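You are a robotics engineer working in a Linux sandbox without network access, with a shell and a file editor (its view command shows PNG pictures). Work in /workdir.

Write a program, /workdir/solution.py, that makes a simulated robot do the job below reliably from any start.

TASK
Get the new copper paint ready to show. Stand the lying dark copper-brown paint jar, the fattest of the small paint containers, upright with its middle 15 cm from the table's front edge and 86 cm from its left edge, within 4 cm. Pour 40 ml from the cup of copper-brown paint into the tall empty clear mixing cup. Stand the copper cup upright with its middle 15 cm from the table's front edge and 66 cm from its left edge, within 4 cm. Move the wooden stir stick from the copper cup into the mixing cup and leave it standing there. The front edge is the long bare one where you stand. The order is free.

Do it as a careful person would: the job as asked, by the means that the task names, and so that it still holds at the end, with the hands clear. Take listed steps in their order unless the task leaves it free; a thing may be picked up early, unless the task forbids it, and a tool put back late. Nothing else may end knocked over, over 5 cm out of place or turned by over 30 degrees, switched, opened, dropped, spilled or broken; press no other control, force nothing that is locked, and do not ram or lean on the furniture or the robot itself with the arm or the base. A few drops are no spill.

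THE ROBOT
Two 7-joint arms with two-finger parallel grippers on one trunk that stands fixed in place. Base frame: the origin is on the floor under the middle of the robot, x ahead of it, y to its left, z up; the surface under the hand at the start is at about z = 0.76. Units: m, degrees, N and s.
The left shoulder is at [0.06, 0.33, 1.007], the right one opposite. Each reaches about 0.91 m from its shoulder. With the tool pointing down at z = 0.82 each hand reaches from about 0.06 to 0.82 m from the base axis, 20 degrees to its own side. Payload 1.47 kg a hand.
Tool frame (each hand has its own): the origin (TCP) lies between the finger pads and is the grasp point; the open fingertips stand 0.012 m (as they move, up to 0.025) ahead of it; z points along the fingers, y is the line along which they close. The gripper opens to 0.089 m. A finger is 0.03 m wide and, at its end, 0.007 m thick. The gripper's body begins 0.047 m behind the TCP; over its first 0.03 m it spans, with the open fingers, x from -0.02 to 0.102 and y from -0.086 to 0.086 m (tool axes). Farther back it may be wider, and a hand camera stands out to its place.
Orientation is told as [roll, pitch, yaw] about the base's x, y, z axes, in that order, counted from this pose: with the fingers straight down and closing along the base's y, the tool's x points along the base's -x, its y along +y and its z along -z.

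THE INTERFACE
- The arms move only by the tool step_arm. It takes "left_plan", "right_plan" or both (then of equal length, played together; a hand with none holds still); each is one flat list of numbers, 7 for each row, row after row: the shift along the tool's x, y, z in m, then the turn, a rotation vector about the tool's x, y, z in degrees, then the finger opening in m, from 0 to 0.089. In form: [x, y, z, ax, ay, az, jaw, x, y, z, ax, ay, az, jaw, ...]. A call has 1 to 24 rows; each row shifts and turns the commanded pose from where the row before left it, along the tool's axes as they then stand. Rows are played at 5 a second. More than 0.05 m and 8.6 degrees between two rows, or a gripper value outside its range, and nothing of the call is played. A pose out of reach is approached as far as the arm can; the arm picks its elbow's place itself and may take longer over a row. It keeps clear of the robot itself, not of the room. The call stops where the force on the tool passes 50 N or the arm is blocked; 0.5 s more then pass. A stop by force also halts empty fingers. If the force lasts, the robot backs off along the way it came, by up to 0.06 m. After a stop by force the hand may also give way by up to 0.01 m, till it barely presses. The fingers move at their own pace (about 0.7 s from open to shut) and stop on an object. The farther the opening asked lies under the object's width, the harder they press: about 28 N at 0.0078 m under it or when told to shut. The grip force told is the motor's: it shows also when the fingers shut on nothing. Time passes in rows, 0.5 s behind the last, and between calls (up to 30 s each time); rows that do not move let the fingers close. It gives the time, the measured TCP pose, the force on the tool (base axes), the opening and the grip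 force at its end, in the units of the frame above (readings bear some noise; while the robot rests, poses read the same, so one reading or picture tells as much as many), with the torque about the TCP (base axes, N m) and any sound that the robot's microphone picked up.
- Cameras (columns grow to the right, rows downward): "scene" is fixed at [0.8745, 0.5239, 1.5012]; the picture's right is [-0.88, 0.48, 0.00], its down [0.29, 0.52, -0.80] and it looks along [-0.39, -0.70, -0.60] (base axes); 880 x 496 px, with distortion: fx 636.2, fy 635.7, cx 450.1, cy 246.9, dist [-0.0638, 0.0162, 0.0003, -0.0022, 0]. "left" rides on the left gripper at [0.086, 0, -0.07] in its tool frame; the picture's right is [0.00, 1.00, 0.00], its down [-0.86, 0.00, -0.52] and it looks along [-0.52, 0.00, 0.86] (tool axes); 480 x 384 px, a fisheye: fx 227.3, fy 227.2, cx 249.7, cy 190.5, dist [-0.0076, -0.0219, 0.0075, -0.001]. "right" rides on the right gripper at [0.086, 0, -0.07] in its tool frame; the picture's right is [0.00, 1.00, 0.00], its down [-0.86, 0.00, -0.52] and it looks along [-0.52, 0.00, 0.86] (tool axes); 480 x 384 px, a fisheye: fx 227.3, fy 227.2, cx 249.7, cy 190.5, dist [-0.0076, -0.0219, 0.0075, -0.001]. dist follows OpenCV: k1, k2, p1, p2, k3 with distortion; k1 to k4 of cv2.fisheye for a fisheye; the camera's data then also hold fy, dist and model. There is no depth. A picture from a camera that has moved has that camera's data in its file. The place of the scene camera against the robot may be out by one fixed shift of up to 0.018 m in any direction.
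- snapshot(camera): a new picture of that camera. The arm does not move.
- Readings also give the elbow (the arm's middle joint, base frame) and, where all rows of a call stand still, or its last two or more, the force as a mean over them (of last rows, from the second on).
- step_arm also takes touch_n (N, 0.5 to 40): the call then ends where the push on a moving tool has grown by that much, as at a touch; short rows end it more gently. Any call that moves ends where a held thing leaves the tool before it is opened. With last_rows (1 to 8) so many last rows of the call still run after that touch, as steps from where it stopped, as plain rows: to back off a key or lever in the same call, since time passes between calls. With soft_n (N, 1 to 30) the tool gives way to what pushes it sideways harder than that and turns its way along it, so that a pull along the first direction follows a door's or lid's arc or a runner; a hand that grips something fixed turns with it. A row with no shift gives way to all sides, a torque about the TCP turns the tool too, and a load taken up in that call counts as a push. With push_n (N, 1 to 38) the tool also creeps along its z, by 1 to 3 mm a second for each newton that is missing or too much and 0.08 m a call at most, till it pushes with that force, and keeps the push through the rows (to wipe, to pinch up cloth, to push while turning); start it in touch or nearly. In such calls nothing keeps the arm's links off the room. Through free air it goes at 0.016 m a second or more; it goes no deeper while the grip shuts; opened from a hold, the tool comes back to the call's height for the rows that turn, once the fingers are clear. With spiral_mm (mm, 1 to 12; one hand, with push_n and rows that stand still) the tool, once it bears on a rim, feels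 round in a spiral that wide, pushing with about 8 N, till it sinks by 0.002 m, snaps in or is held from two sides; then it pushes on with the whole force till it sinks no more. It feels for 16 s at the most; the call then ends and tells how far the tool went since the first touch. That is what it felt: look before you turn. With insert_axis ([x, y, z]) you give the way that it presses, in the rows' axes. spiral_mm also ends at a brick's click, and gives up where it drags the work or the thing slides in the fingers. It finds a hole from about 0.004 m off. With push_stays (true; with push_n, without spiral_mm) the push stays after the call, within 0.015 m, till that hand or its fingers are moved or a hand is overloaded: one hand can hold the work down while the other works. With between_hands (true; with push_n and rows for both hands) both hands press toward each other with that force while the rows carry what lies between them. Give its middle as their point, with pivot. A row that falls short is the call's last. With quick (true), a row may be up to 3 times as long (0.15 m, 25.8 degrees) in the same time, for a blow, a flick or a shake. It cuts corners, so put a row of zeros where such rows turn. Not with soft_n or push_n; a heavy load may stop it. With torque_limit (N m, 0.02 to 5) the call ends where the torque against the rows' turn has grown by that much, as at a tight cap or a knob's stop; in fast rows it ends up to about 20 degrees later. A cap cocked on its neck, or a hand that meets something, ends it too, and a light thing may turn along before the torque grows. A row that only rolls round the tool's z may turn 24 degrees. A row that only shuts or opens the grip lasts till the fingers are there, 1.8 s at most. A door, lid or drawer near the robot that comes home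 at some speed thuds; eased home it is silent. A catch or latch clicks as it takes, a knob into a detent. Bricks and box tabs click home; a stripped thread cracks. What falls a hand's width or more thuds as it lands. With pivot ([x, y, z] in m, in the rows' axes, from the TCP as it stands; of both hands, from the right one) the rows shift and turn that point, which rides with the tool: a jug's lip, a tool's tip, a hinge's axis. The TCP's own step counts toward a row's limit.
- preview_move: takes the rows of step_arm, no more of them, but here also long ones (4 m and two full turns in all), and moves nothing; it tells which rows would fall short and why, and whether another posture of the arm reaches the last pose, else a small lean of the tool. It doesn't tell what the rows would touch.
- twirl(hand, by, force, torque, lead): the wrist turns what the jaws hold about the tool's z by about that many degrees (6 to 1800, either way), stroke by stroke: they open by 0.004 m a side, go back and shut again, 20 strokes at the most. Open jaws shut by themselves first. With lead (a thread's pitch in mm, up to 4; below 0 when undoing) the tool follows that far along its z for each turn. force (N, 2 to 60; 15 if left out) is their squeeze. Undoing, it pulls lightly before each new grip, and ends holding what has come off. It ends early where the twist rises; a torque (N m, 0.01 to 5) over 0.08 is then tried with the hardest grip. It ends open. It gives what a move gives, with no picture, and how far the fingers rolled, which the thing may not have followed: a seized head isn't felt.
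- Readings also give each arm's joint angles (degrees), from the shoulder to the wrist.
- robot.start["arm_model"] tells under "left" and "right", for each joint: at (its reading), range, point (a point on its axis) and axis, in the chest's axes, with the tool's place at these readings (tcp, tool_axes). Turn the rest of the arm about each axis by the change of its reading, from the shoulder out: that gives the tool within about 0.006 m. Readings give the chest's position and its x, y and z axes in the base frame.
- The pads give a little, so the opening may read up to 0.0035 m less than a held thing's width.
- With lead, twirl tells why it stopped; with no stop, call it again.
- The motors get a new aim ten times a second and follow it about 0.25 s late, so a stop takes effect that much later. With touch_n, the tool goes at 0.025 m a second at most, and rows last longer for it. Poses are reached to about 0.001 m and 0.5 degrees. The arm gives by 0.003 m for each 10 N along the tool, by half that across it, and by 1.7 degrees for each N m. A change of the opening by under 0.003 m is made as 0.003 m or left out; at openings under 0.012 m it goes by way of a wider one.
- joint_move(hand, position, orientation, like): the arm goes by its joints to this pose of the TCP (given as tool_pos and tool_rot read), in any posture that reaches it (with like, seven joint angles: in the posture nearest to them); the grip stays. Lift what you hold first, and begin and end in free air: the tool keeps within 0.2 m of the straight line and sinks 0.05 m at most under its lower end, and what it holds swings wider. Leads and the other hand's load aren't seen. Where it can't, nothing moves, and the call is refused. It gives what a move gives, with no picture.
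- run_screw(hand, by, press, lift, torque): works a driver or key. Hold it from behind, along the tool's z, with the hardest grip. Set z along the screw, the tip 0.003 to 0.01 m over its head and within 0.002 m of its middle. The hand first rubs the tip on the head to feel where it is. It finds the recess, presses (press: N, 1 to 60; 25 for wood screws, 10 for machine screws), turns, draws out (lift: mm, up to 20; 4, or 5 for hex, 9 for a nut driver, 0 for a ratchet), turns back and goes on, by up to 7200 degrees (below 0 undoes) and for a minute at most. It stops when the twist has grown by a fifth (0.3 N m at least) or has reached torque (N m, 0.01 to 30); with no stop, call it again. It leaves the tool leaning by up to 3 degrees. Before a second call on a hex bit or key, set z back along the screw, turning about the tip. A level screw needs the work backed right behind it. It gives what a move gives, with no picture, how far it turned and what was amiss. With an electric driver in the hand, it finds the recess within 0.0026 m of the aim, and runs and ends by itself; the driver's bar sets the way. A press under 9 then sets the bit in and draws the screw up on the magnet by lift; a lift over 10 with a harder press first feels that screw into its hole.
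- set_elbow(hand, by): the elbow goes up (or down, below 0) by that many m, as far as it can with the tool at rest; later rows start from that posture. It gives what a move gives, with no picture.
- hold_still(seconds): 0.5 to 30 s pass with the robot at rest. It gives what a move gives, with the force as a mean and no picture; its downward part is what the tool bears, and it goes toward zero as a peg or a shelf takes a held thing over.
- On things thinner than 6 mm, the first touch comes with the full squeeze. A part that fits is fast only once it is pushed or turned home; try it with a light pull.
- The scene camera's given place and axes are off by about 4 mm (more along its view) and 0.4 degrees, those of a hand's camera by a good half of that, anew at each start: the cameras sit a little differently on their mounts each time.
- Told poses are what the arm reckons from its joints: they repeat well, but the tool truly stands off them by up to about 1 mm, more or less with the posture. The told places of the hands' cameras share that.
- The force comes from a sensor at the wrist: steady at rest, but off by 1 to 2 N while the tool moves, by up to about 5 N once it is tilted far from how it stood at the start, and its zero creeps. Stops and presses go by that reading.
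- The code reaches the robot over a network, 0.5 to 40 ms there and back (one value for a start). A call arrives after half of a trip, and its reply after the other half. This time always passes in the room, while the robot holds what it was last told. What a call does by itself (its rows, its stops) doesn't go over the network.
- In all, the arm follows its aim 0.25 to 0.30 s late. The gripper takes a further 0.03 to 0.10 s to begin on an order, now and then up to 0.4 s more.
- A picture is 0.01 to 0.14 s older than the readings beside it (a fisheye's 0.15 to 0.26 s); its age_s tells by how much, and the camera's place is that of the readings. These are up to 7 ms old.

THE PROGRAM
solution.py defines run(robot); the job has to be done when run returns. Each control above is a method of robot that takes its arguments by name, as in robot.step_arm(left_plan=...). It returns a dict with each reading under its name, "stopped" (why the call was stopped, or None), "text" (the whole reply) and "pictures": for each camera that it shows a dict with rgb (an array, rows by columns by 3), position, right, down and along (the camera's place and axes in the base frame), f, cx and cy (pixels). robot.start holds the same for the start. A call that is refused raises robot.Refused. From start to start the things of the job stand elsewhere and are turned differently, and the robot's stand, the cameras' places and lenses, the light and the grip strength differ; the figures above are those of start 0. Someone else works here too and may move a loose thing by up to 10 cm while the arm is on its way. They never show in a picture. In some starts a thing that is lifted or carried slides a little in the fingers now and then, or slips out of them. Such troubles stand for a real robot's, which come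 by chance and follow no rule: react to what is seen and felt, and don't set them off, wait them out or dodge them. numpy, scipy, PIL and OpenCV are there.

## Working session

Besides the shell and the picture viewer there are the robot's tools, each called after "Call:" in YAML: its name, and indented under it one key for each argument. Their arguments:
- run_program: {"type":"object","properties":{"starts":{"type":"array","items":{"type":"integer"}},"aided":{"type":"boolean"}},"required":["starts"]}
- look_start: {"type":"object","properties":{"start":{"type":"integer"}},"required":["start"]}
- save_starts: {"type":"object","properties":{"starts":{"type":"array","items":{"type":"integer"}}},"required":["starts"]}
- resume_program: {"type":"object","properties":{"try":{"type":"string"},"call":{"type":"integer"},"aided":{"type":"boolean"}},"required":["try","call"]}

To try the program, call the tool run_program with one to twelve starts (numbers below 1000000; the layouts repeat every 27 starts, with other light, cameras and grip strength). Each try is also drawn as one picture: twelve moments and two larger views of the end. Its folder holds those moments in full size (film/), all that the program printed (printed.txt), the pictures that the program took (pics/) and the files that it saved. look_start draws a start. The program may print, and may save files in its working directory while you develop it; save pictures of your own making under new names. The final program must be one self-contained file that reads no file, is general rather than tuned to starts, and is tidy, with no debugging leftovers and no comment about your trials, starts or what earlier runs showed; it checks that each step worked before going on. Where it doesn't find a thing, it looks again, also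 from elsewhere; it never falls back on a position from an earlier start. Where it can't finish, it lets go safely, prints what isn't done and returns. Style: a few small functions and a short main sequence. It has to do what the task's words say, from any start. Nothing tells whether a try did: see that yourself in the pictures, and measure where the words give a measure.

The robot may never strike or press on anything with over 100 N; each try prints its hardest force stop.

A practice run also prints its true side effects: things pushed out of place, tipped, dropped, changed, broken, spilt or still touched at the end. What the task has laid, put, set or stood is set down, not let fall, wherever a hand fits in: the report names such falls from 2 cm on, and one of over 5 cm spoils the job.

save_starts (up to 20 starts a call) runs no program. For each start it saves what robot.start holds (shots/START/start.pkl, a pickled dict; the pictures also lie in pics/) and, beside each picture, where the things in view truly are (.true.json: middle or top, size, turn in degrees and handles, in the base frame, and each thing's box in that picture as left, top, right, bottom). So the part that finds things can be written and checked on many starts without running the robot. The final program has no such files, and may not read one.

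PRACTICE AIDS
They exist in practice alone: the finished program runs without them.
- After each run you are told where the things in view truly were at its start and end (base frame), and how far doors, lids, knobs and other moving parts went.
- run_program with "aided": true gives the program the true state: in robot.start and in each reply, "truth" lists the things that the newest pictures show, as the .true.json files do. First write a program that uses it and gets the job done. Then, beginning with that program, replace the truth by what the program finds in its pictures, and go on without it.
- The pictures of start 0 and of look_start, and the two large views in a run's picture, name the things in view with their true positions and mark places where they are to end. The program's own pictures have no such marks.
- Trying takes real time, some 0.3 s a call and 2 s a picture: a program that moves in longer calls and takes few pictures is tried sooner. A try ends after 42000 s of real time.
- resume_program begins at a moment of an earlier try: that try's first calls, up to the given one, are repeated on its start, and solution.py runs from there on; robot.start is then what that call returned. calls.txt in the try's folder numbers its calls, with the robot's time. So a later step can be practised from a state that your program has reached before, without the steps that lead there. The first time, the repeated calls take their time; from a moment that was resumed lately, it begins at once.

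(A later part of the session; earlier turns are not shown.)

Call:
run_program:
  starts: [27,29,35,37,28,30,2,7,10,22,31,33]
  aided: true

```text
start 27: the program ran to its end; ended at 394 s after 308 calls; force stops 0; side effects: stick copper was dropped, not set down; picture: runs/018_start27/film.png
truly, at the start (base frame, m): copper paint jar middle [0.792, -0.192, 0.787], turned -88.0 degrees; bare table front top [0.317, -0.2, 0.76], turned -90.0 degrees; copper paint cup middle [0.669, 0.055, 0.806], turned -90.0 degrees; empty mixing cup middle [0.542, -0.07, 0.806], turned 97.0 degrees; copper stir stick middle [0.666, 0.074, 0.831], turned -169.0 degrees; cup pour top [0.542, -0.07, 0.766], turned 97.0 degrees; berry stir stick middle [0.673, -0.219, 0.831], turned -171.0 degrees; violet stir stick middle [0.683, -0.126, 0.831], turned 161.0 degrees; gold stir stick middle [0.681, -0.311, 0.831], turned -173.0 degrees; berry paint cup middle [0.676, -0.239, 0.806], turned -90.0 degrees; violet paint cup middle [0.676, -0.144, 0.806], turned -90.0 degrees; teal stir stick middle [0.673, -0.026, 0.831], turned 176.0 degrees; teal paint cup middle [0.671, -0.046, 0.806], turned -90.0 degrees; gold paint cup middle [0.683, -0.33, 0.806], turned -90.0 degrees; white stir stick middle [0.673, -0.447, 0.825], turned -103.0 degrees; small riser cup middle [0.57, 0.35, 0.788], turned -90.0 degrees
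truly, at the end (base frame, m): copper paint jar middle [0.34, -0.15, 0.809], turned 15.0 degrees; bare table front top [0.317, -0.2, 0.76], turned -90.0 degrees; copper paint cup middle [0.339, 0.045, 0.804], turned -130.0 degrees; empty mixing cup middle [0.542, -0.07, 0.806], turned 97.0 degrees; copper stir stick middle [0.549, 0.059, 0.763], turned -131.0 degrees; cup pour top [0.542, -0.07, 0.766], turned 97.0 degrees; small riser cup middle [0.57, 0.35, 0.788], turned -90.0 degrees; blank canvas middle [0.655, 0.435, 0.819], turned -90.0 degrees; small riser cup middle [0.57, 0.52, 0.788], turned -90.0 degrees; white stir stick middle [0.673, -0.447, 0.825], turned -103.0 degrees; measuring jug middle [0.697, -0.465, 0.822], turned 133.0 degrees; drip tray middle [0.655, 0.435, 0.773], turned -90.0 degrees; kitchen scale middle [0.575, -0.7, 0.771], turned -90.0 degrees; gold stir stick middle [0.681, -0.311, 0.831], turned -173.0 degrees; kitchen scale tare button middle [0.489, -0.755, 0.781], slid to -0.0 (shut 0.0, open 0.002); gold paint cup middle [0.683, -0.33, 0.806], turned -90.0 degrees
truly, parts that move: kitchen scale tare button slides from 0 (shut) to 2 (open) mm: -0 at the start, -0 to -0 on the way, -0 at the end; teal bottle lid turns from 0 (shut) to 150 (open) degrees: 0 at the start, 0 to 0 on the way, 0 at the end; berry bottle lid turns from 0 (shut) to 150 (open) degrees: 0 at the start, 0 to 0 on the way, 0 at the end; violet bottle lid turns from 0 (shut) to 150 (open) degrees: 0 at the start, 0 to 0 on the way, 0 at the end
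SCENARIO stick_mid
move_stick: the held thing slipped out of the fingers
move_stick: the fingers did not close on the thing
move_stick: the fingers did not close on the thing
move_stick: the fingers did not close on the thing
move_stick: the fingers did not close on the thing
move_stick: the fingers did not close on the thing
move_stick: the fingers did not close on the thing
move_stick: the fingers did not close on the thing
Paint in the mixing cup: 34 ml by its level, 40 ml by the tilt.
Not done: standing the stir stick in the mixing cup

start 29: the program ran to its end; ended at 406 s after 322 calls; force stops 0; side effects: none; picture: runs/018_start29/film.png
truly, at the start (base frame, m): copper paint jar middle [0.792, -0.092, 0.787], turned -88.0 degrees; bare table front top [0.317, -0.1, 0.76], turned -90.0 degrees; copper paint cup middle [0.669, 0.155, 0.806], turned -90.0 degrees; empty mixing cup middle [0.552, 0.051, 0.806], turned 130.0 degrees; copper stir stick middle [0.666, 0.174, 0.831], turned -169.0 degrees; cup pour top [0.552, 0.051, 0.766], turned 130.0 degrees; kitchen scale tare button middle [0.489, -0.655, 0.781], slid to -0.0 (shut 0.0, open 0.002); kitchen scale middle [0.575, -0.6, 0.771], turned -90.0 degrees; spinner switch middle [0.458, -0.86, 0.784], turned to -12.0 degrees (shut -12.0, open 12.0); white stir stick middle [0.673, -0.347, 0.825], turned -103.0 degrees
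truly, at the end (base frame, m): copper paint jar middle [0.34, -0.051, 0.809], turned 15.0 degrees; bare table front top [0.317, -0.1, 0.76], turned -90.0 degrees; copper paint cup middle [0.34, 0.145, 0.804], turned -130.0 degrees; empty mixing cup middle [0.552, 0.051, 0.806], turned 130.0 degrees; copper stir stick middle [0.448, 0.197, 0.762], turned -165.0 degrees; cup pour top [0.552, 0.051, 0.766], turned 130.0 degrees; small riser cup middle [0.57, 0.45, 0.788], turned -90.0 degrees; kitchen scale tare button middle [0.489, -0.655, 0.781], slid to -0.0 (shut 0.0, open 0.002); kitchen scale middle [0.575, -0.6, 0.771], turned -90.0 degrees; blank canvas middle [0.655, 0.535, 0.819], turned -90.0 degrees; white stir stick middle [0.673, -0.347, 0.825], turned -103.0 degrees; measuring jug middle [0.697, -0.365, 0.822], turned 133.0 degrees; small riser cup middle [0.57, 0.62, 0.788], turned -90.0 degrees; drip tray middle [0.655, 0.535, 0.773], turned -90.0 degrees; small riser cup middle [0.74, 0.45, 0.788], turned -90.0 degrees
truly, parts that move: kitchen scale tare button slides from 0 (shut) to 2 (open) mm: -0 at the start, -0 to -0 on the way, -0 at the end; spinner switch turns from -12 (shut) to 12 (open) degrees: -12 at the start, -12 to -12 on the way, -12 at the end; teal bottle lid turns from 0 (shut) to 150 (open) degrees: 0 at the start, 0 to 0 on the way, 0 at the end; berry bottle lid turns from 0 (shut) to 150 (open) degrees: 0 at the start, 0 to 0 on the way, 0 at the end; violet bottle lid turns from 0 (shut) to 150 (open) degrees: 0 at the start, 0 to 0 on the way, 0 at the end
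SCENARIO stick_far
move_stick: the held thing slipped out of the fingers
move_stick: the fingers did not close on the thing
move_stick: the fingers did not close on the thing
move_stick: the fingers did not close on the thing
move_stick: the fingers did not close on the thing
move_stick: the fingers did not close on the thing
move_stick: the fingers did not close on the thing
move_stick: the fingers did not close on the thing
Paint in the mixing cup: 38 ml by its level, 40 ml by the tilt.
Not done: standing the stir stick in the mixing cup

start 35: the program ran to its end; ended at 264 s after 211 calls; force stops 0; side effects: cup pour was pushed out of place; picture: runs/018_start35/film.png
truly, at the start (base frame, m): copper paint jar middle [0.792, -0.192, 0.787], turned -88.0 degrees; bare table front top [0.317, -0.2, 0.76], turned -90.0 degrees; copper paint cup middle [0.669, 0.055, 0.806], turned -90.0 degrees; empty mixing cup middle [0.507, -0.047, 0.806], turned 86.0 degrees; copper stir stick middle [0.666, 0.074, 0.831], turned -169.0 degrees; cup pour top [0.507, -0.047, 0.766], turned 86.0 degrees
truly, at the end (base frame, m): copper paint jar middle [0.34, -0.151, 0.809], turned 16.0 degrees; bare table front top [0.317, -0.2, 0.76], turned -90.0 degrees; copper paint cup middle [0.339, 0.046, 0.804], turned -130.0 degrees; empty mixing cup middle [0.434, -0.106, 0.805], turned 85.0 degrees; copper stir stick middle [0.421, -0.121, 0.829], turned 147.0 degrees; cup pour top [0.436, -0.106, 0.765], turned 85.0 degrees; small riser cup middle [0.57, 0.35, 0.788], turned -90.0 degrees; blank canvas middle [0.655, 0.435, 0.819], turned -90.0 degrees; white stir stick middle [0.673, -0.447, 0.825], turned -103.0 degrees; small riser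 cup middle [0.57, 0.52, 0.788], turned -90.0 degrees; measuring jug middle [0.697, -0.465, 0.822], turned 133.0 degrees; drip tray middle [0.655, 0.435, 0.773], turned -90.0 degrees; kitchen scale middle [0.575, -0.7, 0.771], turned -90.0 degrees; gold stir stick middle [0.681, -0.311, 0.831], turned -173.0 degrees; kitchen scale tare button middle [0.489, -0.755, 0.781], slid to -0.0 (shut 0.0, open 0.002); gold paint cup middle [0.683, -0.33, 0.806], turned -90.0 degrees
truly, parts that move: kitchen scale tare button slides from 0 (shut) to 2 (open) mm: -0 at the start, -0 to -0 on the way, -0 at the end; teal bottle lid turns from 0 (shut) to 150 (open) degrees: 0 at the start, 0 to 0 on the way, 0 at the end; berry bottle lid turns from 0 (shut) to 150 (open) degrees: 0 at the start, 0 to 0 on the way, 0 at the end; violet bottle lid turns from 0 (shut) to 150 (open) degrees: 0 at the start, 0 to 0 on the way, 0 at the end
SCENARIO mix_early
Paint in the mixing cup: 43 ml by its level, 41 ml by the tilt.
All done.

start 37: the program ran to its end; ended at 267 s after 211 calls; force stops 0; side effects: none; picture: runs/018_start37/film.png
truly, at the start (base frame, m): copper paint jar middle [0.792, -0.242, 0.787], turned -88.0 degrees; bare table front top [0.317, -0.25, 0.76], turned -90.0 degrees; copper paint cup middle [0.669, 0.005, 0.806], turned -90.0 degrees; empty mixing cup middle [0.535, -0.119, 0.806], turned 21.0 degrees; copper stir stick middle [0.666, 0.024, 0.831], turned -169.0 degrees; cup pour top [0.535, -0.119, 0.766], turned 21.0 degrees; small riser cup middle [0.57, 0.3, 0.788], turned -90.0 degrees; teal stir stick middle [0.673, -0.076, 0.831], turned 176.0 degrees; teal paint cup middle [0.671, -0.096, 0.806], turned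 -90.0 degrees
truly, at the end (base frame, m): copper paint jar middle [0.339, -0.201, 0.809], turned 14.0 degrees; copper paint cup middle [0.338, -0.003, 0.804], turned -130.0 degrees; empty mixing cup middle [0.535, -0.119, 0.806], turned 21.0 degrees; copper stir stick middle [0.525, -0.135, 0.83], turned 149.0 degrees; cup pour top [0.535, -0.119, 0.766], turned 21.0 degrees; small riser cup middle [0.57, 0.3, 0.788], turned -90.0 degrees; small riser cup middle [0.57, 0.47, 0.788], turned -90.0 degrees; blank canvas middle [0.655, 0.385, 0.819], turned -90.0 degrees; white stir stick middle [0.673, -0.497, 0.825], turned -103.0 degrees; measuring jug middle [0.697, -0.515, 0.822], turned 133.0 degrees; gold stir stick middle [0.681, -0.361, 0.831], turned -173.0 degrees; drip tray middle [0.655, 0.385, 0.773], turned -90.0 degrees; copper jar cap middle [0.339, -0.201, 0.854], turned 14.0 degrees; gold paint cup middle [0.683, -0.38, 0.806], turned -90.0 degrees; berry stir stick middle [0.673, -0.27, 0.83], turned -171.0 degrees; berry paint cup middle [0.676, -0.289, 0.806], turned -90.0 degrees
truly, parts that move: kitchen scale tare button slides from 0 (shut) to 2 (open) mm: -0 at the start, -0 to -0 on the way, -0 at the end; teal bottle lid turns from 0 (shut) to 150 (open) degrees: 0 at the start, 0 to 0 on the way, 0 at the end; violet bottle lid turns from 0 (shut) to 150 (open) degrees: 0 at the start, 0 to 0 on the way, 0 at the end; berry bottle lid turns from 0 (shut) to 150 (open) degrees: 0 at the start, 0 to 0 on the way, 0 at the end
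SCENARIO cop_early
move_stick: the copper cup has moved
Paint in the mixing cup: 41 ml by its level, 40 ml by the tilt.
All done.

start 28: the program ran to its end; ended at 262 s after 208 calls; force stops 0; side effects: none; picture: runs/018_start28/film.png
truly, at the start (base frame, m): copper paint jar middle [0.792, -0.192, 0.787], turned -88.0 degrees; bare table front top [0.317, -0.2, 0.76], turned -90.0 degrees; copper paint cup middle [0.669, 0.055, 0.806], turned -90.0 degrees; empty mixing cup middle [0.51, -0.058, 0.806], turned 54.0 degrees; copper stir stick middle [0.666, 0.074, 0.831], turned -169.0 degrees; cup pour top [0.51, -0.058, 0.766], turned 54.0 degrees; berry stir stick middle [0.673, -0.219, 0.831], turned -171.0 degrees; gold stir stick middle [0.681, -0.311, 0.831], turned -173.0 degrees; berry paint cup middle [0.676, -0.239, 0.806], turned -90.0 degrees; violet stir stick middle [0.683, -0.126, 0.831], turned 161.0 degrees; violet paint cup middle [0.676, -0.144, 0.806], turned -90.0 degrees; gold paint cup middle [0.683, -0.33, 0.806], turned -90.0 degrees; white stir stick middle [0.673, -0.447, 0.825], turned -103.0 degrees
truly, at the end (base frame, m): copper paint jar middle [0.344, -0.152, 0.809], turned 15.0 degrees; bare table front top [0.317, -0.2, 0.76], turned -90.0 degrees; copper paint cup middle [0.343, 0.047, 0.804], turned -130.0 degrees; empty mixing cup middle [0.51, -0.058, 0.806], turned 54.0 degrees; copper stir stick middle [0.501, -0.075, 0.83], turned 154.0 degrees; cup pour top [0.51, -0.058, 0.766], turned 54.0 degrees; small riser cup middle [0.57, 0.35, 0.788], turned -90.0 degrees; blank canvas middle [0.655, 0.435, 0.819], turned -90.0 degrees; small riser cup middle [0.57, 0.52, 0.788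], turned -90.0 degrees; white stir stick middle [0.673, -0.447, 0.825], turned -103.0 degrees; measuring jug middle [0.697, -0.465, 0.822], turned 133.0 degrees; drip tray middle [0.655, 0.435, 0.773], turned -90.0 degrees; kitchen scale middle [0.575, -0.7, 0.771], turned -90.0 degrees; gold stir stick middle [0.681, -0.311, 0.831], turned -173.0 degrees; kitchen scale tare button middle [0.489, -0.755, 0.781], slid to -0.0 (shut 0.0, open 0.002); gold paint cup middle [0.683, -0.33, 0.806], turned -90.0 degrees
truly, parts that move: kitchen scale tare button slides from 0 (shut) to 2 (open) mm: -0 at the start, -0 to -0 on the way, -0 at the end; teal bottle lid turns from 0 (shut) to 150 (open) degrees: 0 at the start, 0 to 0 on the way, 0 at the end; berry bottle lid turns from 0 (shut) to 150 (open) degrees: 0 at the start, 0 to 0 on the way, 0 at the end; violet bottle lid turns from 0 (shut) to 150 (open) degrees: 0 at the start, 0 to 0 on the way, 0 at the end
SCENARIO jar_moved
place_jar: the right hand fell short of [0.77 0.07 0.96]
Paint in the mixing cup: 40 ml by its level, 40 ml by the tilt.
All done.

start 30: the program ran to its end; ended at 562 s after 410 calls; force stops 0; side effects: cup pour tipped; cup pour was pushed out of place; picture: runs/018_start30/film.png
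truly, at the start (base frame, m): copper paint jar middle [0.792, -0.192, 0.787], turned -88.0 degrees; bare table front top [0.317, -0.2, 0.76], turned -90.0 degrees; copper paint cup middle [0.669, 0.055, 0.806], turned -90.0 degrees; empty mixing cup middle [0.512, -0.07, 0.806], turned -8.0 degrees; copper stir stick middle [0.666, 0.074, 0.831], turned -169.0 degrees; cup pour top [0.512, -0.07, 0.766], turned -8.0 degrees; kitchen scale tare button middle [0.489, -0.755, 0.781], slid to -0.0 (shut 0.0, open 0.002); kitchen scale middle [0.575, -0.7, 0.771], turned -90.0 degrees
truly, at the end (base frame, m): copper paint jar middle [0.345, -0.15, 0.809], turned 15.0 degrees; bare table front top [0.317, -0.2, 0.76], turned -90.0 degrees; copper paint cup middle [0.341, 0.046, 0.804], turned -129.0 degrees; empty mixing cup middle [0.528, -0.085, 0.791], turned -11.0 degrees; copper stir stick middle [0.514, -0.042, 0.767], turned -160.0 degrees; cup pour top [0.54, -0.123, 0.786], turned -11.0 degrees; small riser cup middle [0.57, 0.35, 0.788], turned -90.0 degrees; blank canvas middle [0.655, 0.435, 0.819], turned -90.0 degrees; small riser cup middle [0.57, 0.52, 0.788], turned -90.0 degrees; white stir stick middle [0.673, -0.447, 0.825], turned -103.0 degrees; measuring jug middle [0.697, -0.465, 0.822], turned 133.0 degrees; drip tray middle [0.655, 0.435, 0.773], turned -90.0 degrees; kitchen scale middle [0.575, -0.7, 0.771], turned -90.0 degrees; gold stir stick middle [0.681, -0.311, 0.831], turned -173.0 degrees; kitchen scale tare button middle [0.489, -0.755, 0.781], slid to -0.0 (shut 0.0, open 0.002); gold paint cup middle [0.683, -0.33, 0.806], turned -90.0 degrees
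truly, parts that move: kitchen scale tare button slides from 0 (shut) to 2 (open) mm: -0 at the start, -0 to -0 on the way, -0 at the end; teal bottle lid turns from 0 (shut) to 150 (open) degrees: 0 at the start, 0 to 0 on the way, 0 at the end; violet bottle lid turns from 0 (shut) to 150 (open) degrees: 0 at the start, 0 to 0 on the way, 0 at the end; berry bottle lid turns from 0 (shut) to 150 (open) degrees: 0 at the start, 0 to 0 on the way, 0 at the end
SCENARIO mix_right
pour_paint: the mixing cup has moved
pour_paint: cannot find mixing cup
pour_paint: cannot find mixing cup
pour_paint: cannot find mixing cup
move_stick: cannot find mixing cup
move_stick: cannot find mixing cup
move_stick: cannot find mixing cup
move_stick: cannot find mixing cup
move_stick: cannot find mixing cup
pour_paint: cannot find mixing cup
pour_paint: cannot find mixing cup
pour_paint: cannot find mixing cup
pour_paint: cannot find mixing cup
Paint in the mixing cup: 0 ml by its level, 0 ml by the tilt.
Not done: standing the stir stick in the mixing cup; pouring the paint

start 2: the program ran to its end; ended at 194 s after 162 calls; force stops 0; side effects: cup pour was pushed out of place; picture: runs/018_start2/film.png
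truly, at the start (base frame, m): copper paint jar middle [0.792, -0.092, 0.787], turned -88.0 degrees; bare table front top [0.317, -0.1, 0.76], turned -90.0 degrees; copper paint cup middle [0.669, 0.155, 0.806], turned -90.0 degrees; empty mixing cup middle [0.552, 0.051, 0.806], turned 130.0 degrees; copper stir stick middle [0.666, 0.174, 0.831], turned -169.0 degrees; cup pour top [0.552, 0.051, 0.766], turned 130.0 degrees; kitchen scale tare button middle [0.489, -0.655, 0.781], slid to -0.0 (shut 0.0, open 0.002); kitchen scale middle [0.575, -0.6, 0.771], turned -90.0 degrees; teal stir stick middle [0.673, 0.074, 0.831], turned 176.0 degrees; small riser cup middle [0.57, 0.45, 0.788], turned -90.0 degrees; teal paint cup middle [0.671, 0.054, 0.806], turned -90.0 degrees; spinner switch middle [0.458, -0.86, 0.784], turned to -12.0 degrees (shut -12.0, open 12.0); violet stir stick middle [0.683, -0.026, 0.831], turned 161.0 degrees
truly, at the end (base frame, m): copper paint jar middle [0.792, -0.092, 0.787], turned -88.0 degrees; bare table front top [0.317, -0.1, 0.76], turned -90.0 degrees; copper paint cup middle [0.393, 0.267, 0.804], turned -130.0 degrees; empty mixing cup middle [0.597, -0.609, 0.824], turned 97.0 degrees; copper stir stick middle [0.582, -0.62, 0.849], turned 125.0 degrees; cup pour top [0.597, -0.609, 0.784], turned 97.0 degrees; kitchen scale tare button middle [0.489, -0.655, 0.781], slid to -0.0 (shut 0.0, open 0.002); kitchen scale middle [0.575, -0.6, 0.771], turned -90.0 degrees; spinner switch middle [0.458, -0.86, 0.784], turned to -12.0 degrees (shut -12.0, open 12.0); small riser cup middle [0.57, 0.45, 0.788], turned -90.0 degrees; spinner plate middle [0.615, -0.86, 0.819], turned to -0.0 degrees (shut 0.0, open 360.0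); paint spinner middle [0.615, -0.86, 0.815], turned -90.0 degrees; white stir stick middle [0.673, -0.347, 0.825], turned -103.0 degrees; measuring jug middle [0.697, -0.365, 0.822], turned 133.0 degrees; blank canvas middle [0.655, 0.535, 0.819], turned -90.0 degrees; drip tray middle [0.655, 0.535, 0.773], turned -90.0 degrees
truly, parts that move: kitchen scale tare button slides from 0 (shut) to 2 (open) mm: -0 at the start, -0 to -0 on the way, -0 at the end; spinner switch turns from -12 (shut) to 12 (open) degrees: -12 at the start, -12 to -12 on the way, -12 at the end; teal bottle lid turns from 0 (shut) to 150 (open) degrees: 0 at the start, 0 to 0 on the way, 0 at the end; spinner plate turns from 0 (shut) to 360 (open) degrees: -0 at the start, -0 to -0 on the way, -0 at the end; medium pump slides from 0 (shut) to 18 (open) mm: -0 at the start, -0 to -0 on the way, -0 at the end
SCENARIO weigh
level 40.11569352002097 tilt 39.93188960743572

start 7: the program ran to its end; ended at 184 s after 155 calls; force stops 0; side effects: cup pour was pushed out of place; picture: runs/018_start7/film.png
truly, at the start (base frame, m): copper paint jar middle [0.842, -0.142, 0.787], turned -88.0 degrees; bare table front top [0.367, -0.15, 0.76], turned -90.0 degrees; copper paint cup middle [0.719, 0.105, 0.806], turned -90.0 degrees; empty mixing cup middle [0.579, 0.019, 0.806], turned 90.0 degrees; copper stir stick middle [0.716, 0.124, 0.831], turned -169.0 degrees; cup pour top [0.579, 0.019, 0.766], turned 90.0 degrees; kitchen scale tare button middle [0.539, -0.705, 0.781], slid to -0.0 (shut 0.0, open 0.002); kitchen scale middle [0.625, -0.65, 0.771], turned -90.0 degrees; spinner switch middle [0.508, -0.91, 0.784], turned to -12.0 degrees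 (shut -12.0, open 12.0); spinner plate middle [0.665, -0.91, 0.819], turned to -0.0 degrees (shut 0.0, open 360.0); paint spinner middle [0.665, -0.91, 0.815], turned -90.0 degrees; small riser cup middle [0.62, 0.4, 0.788], turned -90.0 degrees; white stir stick middle [0.723, -0.398, 0.825], turned -103.0 degrees
truly, at the end (base frame, m): copper paint jar middle [0.842, -0.142, 0.787], turned -88.0 degrees; bare table front top [0.367, -0.15, 0.76], turned -90.0 degrees; copper paint cup middle [0.44, 0.214, 0.804], turned -122.0 degrees; empty mixing cup middle [0.643, -0.661, 0.824], turned 63.0 degrees; copper stir stick middle [0.63, -0.674, 0.849], turned 132.0 degrees; cup pour top [0.643, -0.661, 0.784], turned 63.0 degrees; kitchen scale tare button middle [0.539, -0.705, 0.781], slid to -0.0 (shut 0.0, open 0.002); kitchen scale middle [0.625, -0.65, 0.771], turned -90.0 degrees; spinner switch middle [0.508, -0.91, 0.784], turned to -12.0 degrees (shut -12.0, open 12.0); spinner plate middle [0.665, -0.91, 0.819], turned to -0.0 degrees (shut 0.0, open 360.0); paint spinner middle [0.665, -0.91, 0.815], turned -90.0 degrees; small riser cup middle [0.62, 0.4, 0.788], turned -90.0 degrees; white stir stick middle [0.723, -0.398, 0.825], turned -103.0 degrees; measuring jug middle [0.747, -0.415, 0.822], turned 133.0 degrees; blank canvas middle [0.705, 0.485, 0.819], turned -90.0 degrees; drip tray middle [0.705, 0.485, 0.773], turned -90.0 degrees
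truly, parts that move: kitchen scale tare button slides from 0 (shut) to 2 (open) mm: -0 at the start, -0 to -0 on the way, -0 at the end; spinner switch turns from -12 (shut) to 12 (open) degrees: -12 at the start, -12 to -12 on the way, -12 at the end; spinner plate turns from 0 (shut) to 360 (open) degrees: -0 at the start, -0 to -0 on the way, -0 at the end; teal bottle lid turns from 0 (shut) to 150 (open) degrees: 0 at the start, 0 to 0 on the way, 0 at the end; medium pump slides from 0 (shut) to 18 (open) mm: -0 at the start, -0 to -0 on the way, -0 at the end
SCENARIO weigh
level 40.754341067422686 tilt 39.17963363220554

start 10: the program ran to its end; ended at 194 s after 162 calls; force stops 0; side effects: cup pour was pushed out of place; picture: runs/018_start10/film.png
truly, at the start (base frame, m): copper paint jar middle [0.792, -0.242, 0.787], turned -88.0 degrees; bare table front top [0.317, -0.25, 0.76], turned -90.0 degrees; copper paint cup middle [0.669, 0.005, 0.806], turned -90.0 degrees; empty mixing cup middle [0.535, -0.119, 0.806], turned 21.0 degrees; copper stir stick middle [0.666, 0.024, 0.831], turned -169.0 degrees; cup pour top [0.535, -0.119, 0.766], turned 21.0 degrees; berry stir stick middle [0.672, -0.269, 0.831], turned -171.0 degrees; small riser cup middle [0.57, 0.3, 0.788], turned -90.0 degrees; violet stir stick middle [0.683, -0.176, 0.831], turned 161.0 degrees; gold stir stick middle [0.681, -0.361, 0.831], turned -173.0 degrees; berry paint cup middle [0.676, -0.289, 0.806], turned -90.0 degrees; violet paint cup middle [0.676, -0.194, 0.806], turned -90.0 degrees; teal stir stick middle [0.673, -0.076, 0.831], turned 176.0 degrees; gold paint cup middle [0.683, -0.38, 0.806], turned -90.0 degrees; teal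 paint cup middle [0.671, -0.096, 0.806], turned -90.0 degrees
truly, at the end (base frame, m): copper paint jar middle [0.792, -0.242, 0.787], turned -88.0 degrees; bare table front top [0.317, -0.25, 0.76], turned -90.0 degrees; copper paint cup middle [0.39, 0.115, 0.804], turned -131.0 degrees; empty mixing cup middle [0.593, -0.759, 0.824], turned -10.0 degrees; copper stir stick middle [0.577, -0.769, 0.849], turned 124.0 degrees; cup pour top [0.593, -0.759, 0.784], turned -10.0 degrees; kitchen scale tare button middle [0.489, -0.805, 0.781], slid to -0.0 (shut 0.0, open 0.002); kitchen scale middle [0.575, -0.75, 0.771], turned -90.0 degrees; spinner switch middle [0.458, -1.01, 0.784], turned to -12.0 degrees (shut -12.0, open 12.0); spinner plate middle [0.615, -1.01, 0.819], turned to -0.0 degrees (shut 0.0, open 360.0); paint spinner middle [0.615, -1.01, 0.815], turned -90.0 degrees; white stir stick middle [0.673, -0.497, 0.825], turned -103.0 degrees; measuring jug middle [0.697, -0.515, 0.822], turned 133.0 degrees; drip tray middle [0.655, 0.385, 0.773], turned -90.0 degrees
truly, parts that move: kitchen scale tare button slides from 0 (shut) to 2 (open) mm: -0 at the start, -0 to -0 on the way, -0 at the end; teal bottle lid turns from 0 (shut) to 150 (open) degrees: 0 at the start, 0 to 0 on the way, 0 at the end; spinner plate turns from 0 (shut) to 360 (open) degrees: -0 at the start, -0 to -0 on the way, -0 at the end; medium pump slides from 0 (shut) to 18 (open) mm: -0 at the start, -0 to -0 on the way, -0 at the end; spinner switch turns from -12 (shut) to 12 (open) degrees: -12 at the start, -12 to -12 on the way, -12 at the end
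SCENARIO weigh
level 42.466410627059325 tilt 40.32772420225831

start 22: the program ran to its end; ended at 188 s after 159 calls; force stops 0; side effects: cup pour was pushed out of place; picture: runs/018_start22/film.png
truly, at the start (base frame, m): copper paint jar middle [0.792, -0.142, 0.787], turned -88.0 degrees; bare table front top [0.317, -0.15, 0.76], turned -90.0 degrees; copper paint cup middle [0.669, 0.105, 0.806], turned -90.0 degrees; empty mixing cup middle [0.484, 0.001, 0.806], turned -82.0 degrees; copper stir stick middle [0.666, 0.124, 0.831], turned -169.0 degrees; cup pour top [0.484, 0.001, 0.766], turned -82.0 degrees; small riser cup middle [0.57, 0.4, 0.788], turned -90.0 degrees; teal stir stick middle [0.673, 0.024, 0.831], turned 176.0 degrees; teal paint cup middle [0.671, 0.004, 0.806], turned -90.0 degrees; blank canvas middle [0.655, 0.485, 0.819], turned -90.0 degrees
truly, at the end (base frame, m): copper paint jar middle [0.792, -0.142, 0.787], turned -88.0 degrees; bare table front top [0.317, -0.15, 0.76], turned -90.0 degrees; copper paint cup middle [0.388, 0.214, 0.804], turned -129.0 degrees; empty mixing cup middle [0.592, -0.661, 0.824], turned -111.0 degrees; copper stir stick middle [0.576, -0.669, 0.849], turned 117.0 degrees; cup pour top [0.592, -0.661, 0.784], turned -111.0 degrees; kitchen scale tare button middle [0.489, -0.705, 0.781], slid to -0.0 (shut 0.0, open 0.002); kitchen scale middle [0.575, -0.65, 0.771], turned -90.0 degrees; spinner switch middle [0.458, -0.91, 0.784], turned to -12.0 degrees (shut -12.0, open 12.0); spinner plate middle [0.615, -0.91, 0.819], turned to -0.0 degrees (shut 0.0, open 360.0); paint spinner middle [0.615, -0.91, 0.815], turned -90.0 degrees; white stir stick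 middle [0.673, -0.397, 0.825], turned -103.0 degrees; measuring jug middle [0.697, -0.415, 0.822], turned 133.0 degrees; drip tray middle [0.655, 0.485, 0.773], turned -90.0 degrees
truly, parts that move: kitchen scale tare button slides from 0 (shut) to 2 (open) mm: -0 at the start, -0 to -0 on the way, -0 at the end; teal bottle lid turns from 0 (shut) to 150 (open) degrees: 0 at the start, 0 to 0 on the way, 0 at the end; spinner plate turns from 0 (shut) to 360 (open) degrees: -0 at the start, -0 to -0 on the way, -0 at the end; medium pump slides from 0 (shut) to 18 (open) mm: -0 at the start, -0 to -0 on the way, -0 at the end; spinner switch turns from -12 (shut) to 12 (open) degrees: -12 at the start, -12 to -12 on the way, -12 at the end
SCENARIO weigh
level 40.54125408630024 tilt 39.1247561462209

start 31: the program ran to its end; ended at 182 s after 152 calls; force stops 0; side effects: cup pour was pushed out of place; picture: runs/018_start31/film.png
truly, at the start (base frame, m): copper paint jar middle [0.792, -0.192, 0.787], turned -88.0 degrees; bare table front top [0.317, -0.2, 0.76], turned -90.0 degrees; copper paint cup middle [0.669, 0.055, 0.806], turned -90.0 degrees; empty mixing cup middle [0.529, -0.039, 0.806], turned 104.0 degrees; copper stir stick middle [0.666, 0.074, 0.831], turned -169.0 degrees; cup pour top [0.529, -0.039, 0.766], turned 104.0 degrees; kitchen scale tare button middle [0.489, -0.755, 0.781], slid to -0.0 (shut 0.0, open 0.002); small riser cup middle [0.57, 0.35, 0.788], turned -90.0 degrees; kitchen scale middle [0.575, -0.7, 0.771], turned -90.0 degrees; teal stir stick middle [0.673, -0.026, 0.831], turned 176.0 degrees
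truly, at the end (base frame, m): copper paint jar middle [0.792, -0.192, 0.787], turned -88.0 degrees; bare table front top [0.317, -0.2, 0.76], turned -90.0 degrees; copper paint cup middle [0.389, 0.165, 0.804], turned -131.0 degrees; empty mixing cup middle [0.588, -0.711, 0.824], turned 74.0 degrees; copper stir stick middle [0.572, -0.72, 0.849], turned 118.0 degrees; cup pour top [0.588, -0.711, 0.784], turned 74.0 degrees; kitchen scale tare button middle [0.489, -0.755, 0.781], slid to -0.0 (shut 0.0, open 0.002); kitchen scale middle [0.575, -0.7, 0.771], turned -90.0 degrees; spinner switch middle [0.458, -0.96, 0.784], turned to -12.0 degrees (shut -12.0, open 12.0); spinner plate middle [0.615, -0.96, 0.819], turned to -0.0 degrees (shut 0.0, open 360.0); paint spinner middle [0.615, -0.96, 0.815], turned -90.0 degrees; white stir stick middle [0.673, -0.447, 0.825], turned -103.0 degrees; measuring jug middle [0.697, -0.465, 0.822], turned 133.0 degrees; drip tray middle [0.655, 0.435, 0.773], turned -90.0 degrees
truly, parts that move: kitchen scale tare button slides from 0 (shut) to 2 (open) mm: -0 at the start, -0 to -0 on the way, -0 at the end; teal bottle lid turns from 0 (shut) to 150 (open) degrees: 0 at the start, 0 to 0 on the way, 0 at the end; spinner plate turns from 0 (shut) to 360 (open) degrees: -0 at the start, -0 to -0 on the way, -0 at the end; medium pump slides from 0 (shut) to 18 (open) mm: -0 at the start, -0 to -0 on the way, -0 at the end; spinner switch turns from -12 (shut) to 12 (open) degrees: -12 at the start, -12 to -12 on the way, -12 at the end
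SCENARIO weigh
level 42.251684127270785 tilt 39.267023222431305

start 33: the program ran to its end; ended at 189 s after 162 calls; force stops 0; side effects: cup pour was pushed out of place; picture: runs/018_start33/film.png
truly, at the start (base frame, m): copper paint jar middle [0.792, -0.192, 0.787], turned -88.0 degrees; bare table front top [0.317, -0.2, 0.76], turned -90.0 degrees; copper paint cup middle [0.669, 0.055, 0.806], turned -90.0 degrees; empty mixing cup middle [0.539, -0.034, 0.806], turned 128.0 degrees; copper stir stick middle [0.666, 0.074, 0.831], turned -169.0 degrees; cup pour top [0.539, -0.034, 0.766], turned 128.0 degrees; teal stir stick middle [0.673, -0.026, 0.831], turned 176.0 degrees
truly, at the end (base frame, m): copper paint jar middle [0.792, -0.192, 0.787], turned -88.0 degrees; bare table front top [0.317, -0.2, 0.76], turned -90.0 degrees; copper paint cup middle [0.39, 0.167, 0.804], turned -130.0 degrees; empty mixing cup middle [0.591, -0.711, 0.824], turned 96.0 degrees; copper stir stick middle [0.576, -0.722, 0.848], turned 124.0 degrees; cup pour top [0.591, -0.711, 0.784], turned 96.0 degrees; kitchen scale tare button middle [0.489, -0.755, 0.781], slid to -0.0 (shut 0.0, open 0.002); kitchen scale middle [0.575, -0.7, 0.771], turned -90.0 degrees; spinner switch middle [0.458, -0.96, 0.784], turned to -12.0 degrees (shut -12.0, open 12.0); spinner plate middle [0.615, -0.96, 0.819], turned to -0.0 degrees (shut 0.0, open 360.0); paint spinner middle [0.615, -0.96, 0.815], turned -90.0 degrees; blank canvas middle [0.655, 0.435, 0.819], turned -90.0 degrees; white stir stick middle [0.673, -0.447, 0.825], turned -103.0 degrees; measuring jug middle [0.697, -0.465, 0.822], turned 133.0 degrees; drip tray middle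 [0.655, 0.435, 0.773], turned -90.0 degrees; small riser cup middle [0.74, 0.35, 0.788], turned -90.0 degrees
truly, parts that move: kitchen scale tare button slides from 0 (shut) to 2 (open) mm: -0 at the start, -0 to -0 on the way, -0 at the end; teal bottle lid turns from 0 (shut) to 150 (open) degrees: 0 at the start, 0 to 0 on the way, 0 at the end; spinner plate turns from 0 (shut) to 360 (open) degrees: -0 at the start, -0 to -0 on the way, -0 at the end; medium pump slides from 0 (shut) to 18 (open) mm: -0 at the start, -0 to -0 on the way, -0 at the end; spinner switch turns from -12 (shut) to 12 (open) degrees: -12 at the start, -12 to -12 on the way, -12 at the end
SCENARIO weigh
level 40.75434106742268 tilt 41.18534981861387
```

```bash
cd /workdir && ls && wc -l dev/s1.py dev/s2.py dev/dbg.py dev/trouble.py && ls runs | tail -30
```

```text
dev
gz.py
lg.py
mk.py
mont.py
pics
pv.py
runs
shots
solution.py
start0
t.py
tab.py
v
  303 dev/s1.py
  461 dev/s2.py
   37 dev/dbg.py
   91 dev/trouble.py
  892 total
014_start108
014_start109
014_start110
014_start111
015_start27
015_start28
015_start29
015_start30
015_start31
015_start32
015_start33
015_start35
015_start36
015_start37
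015_start38
015_start39
016_start29
017_start29
018_start10
018_start2
018_start22
018_start27
018_start28
018_start29
018_start30
018_start31
018_start33
018_start35
018_start37
018_start7
```

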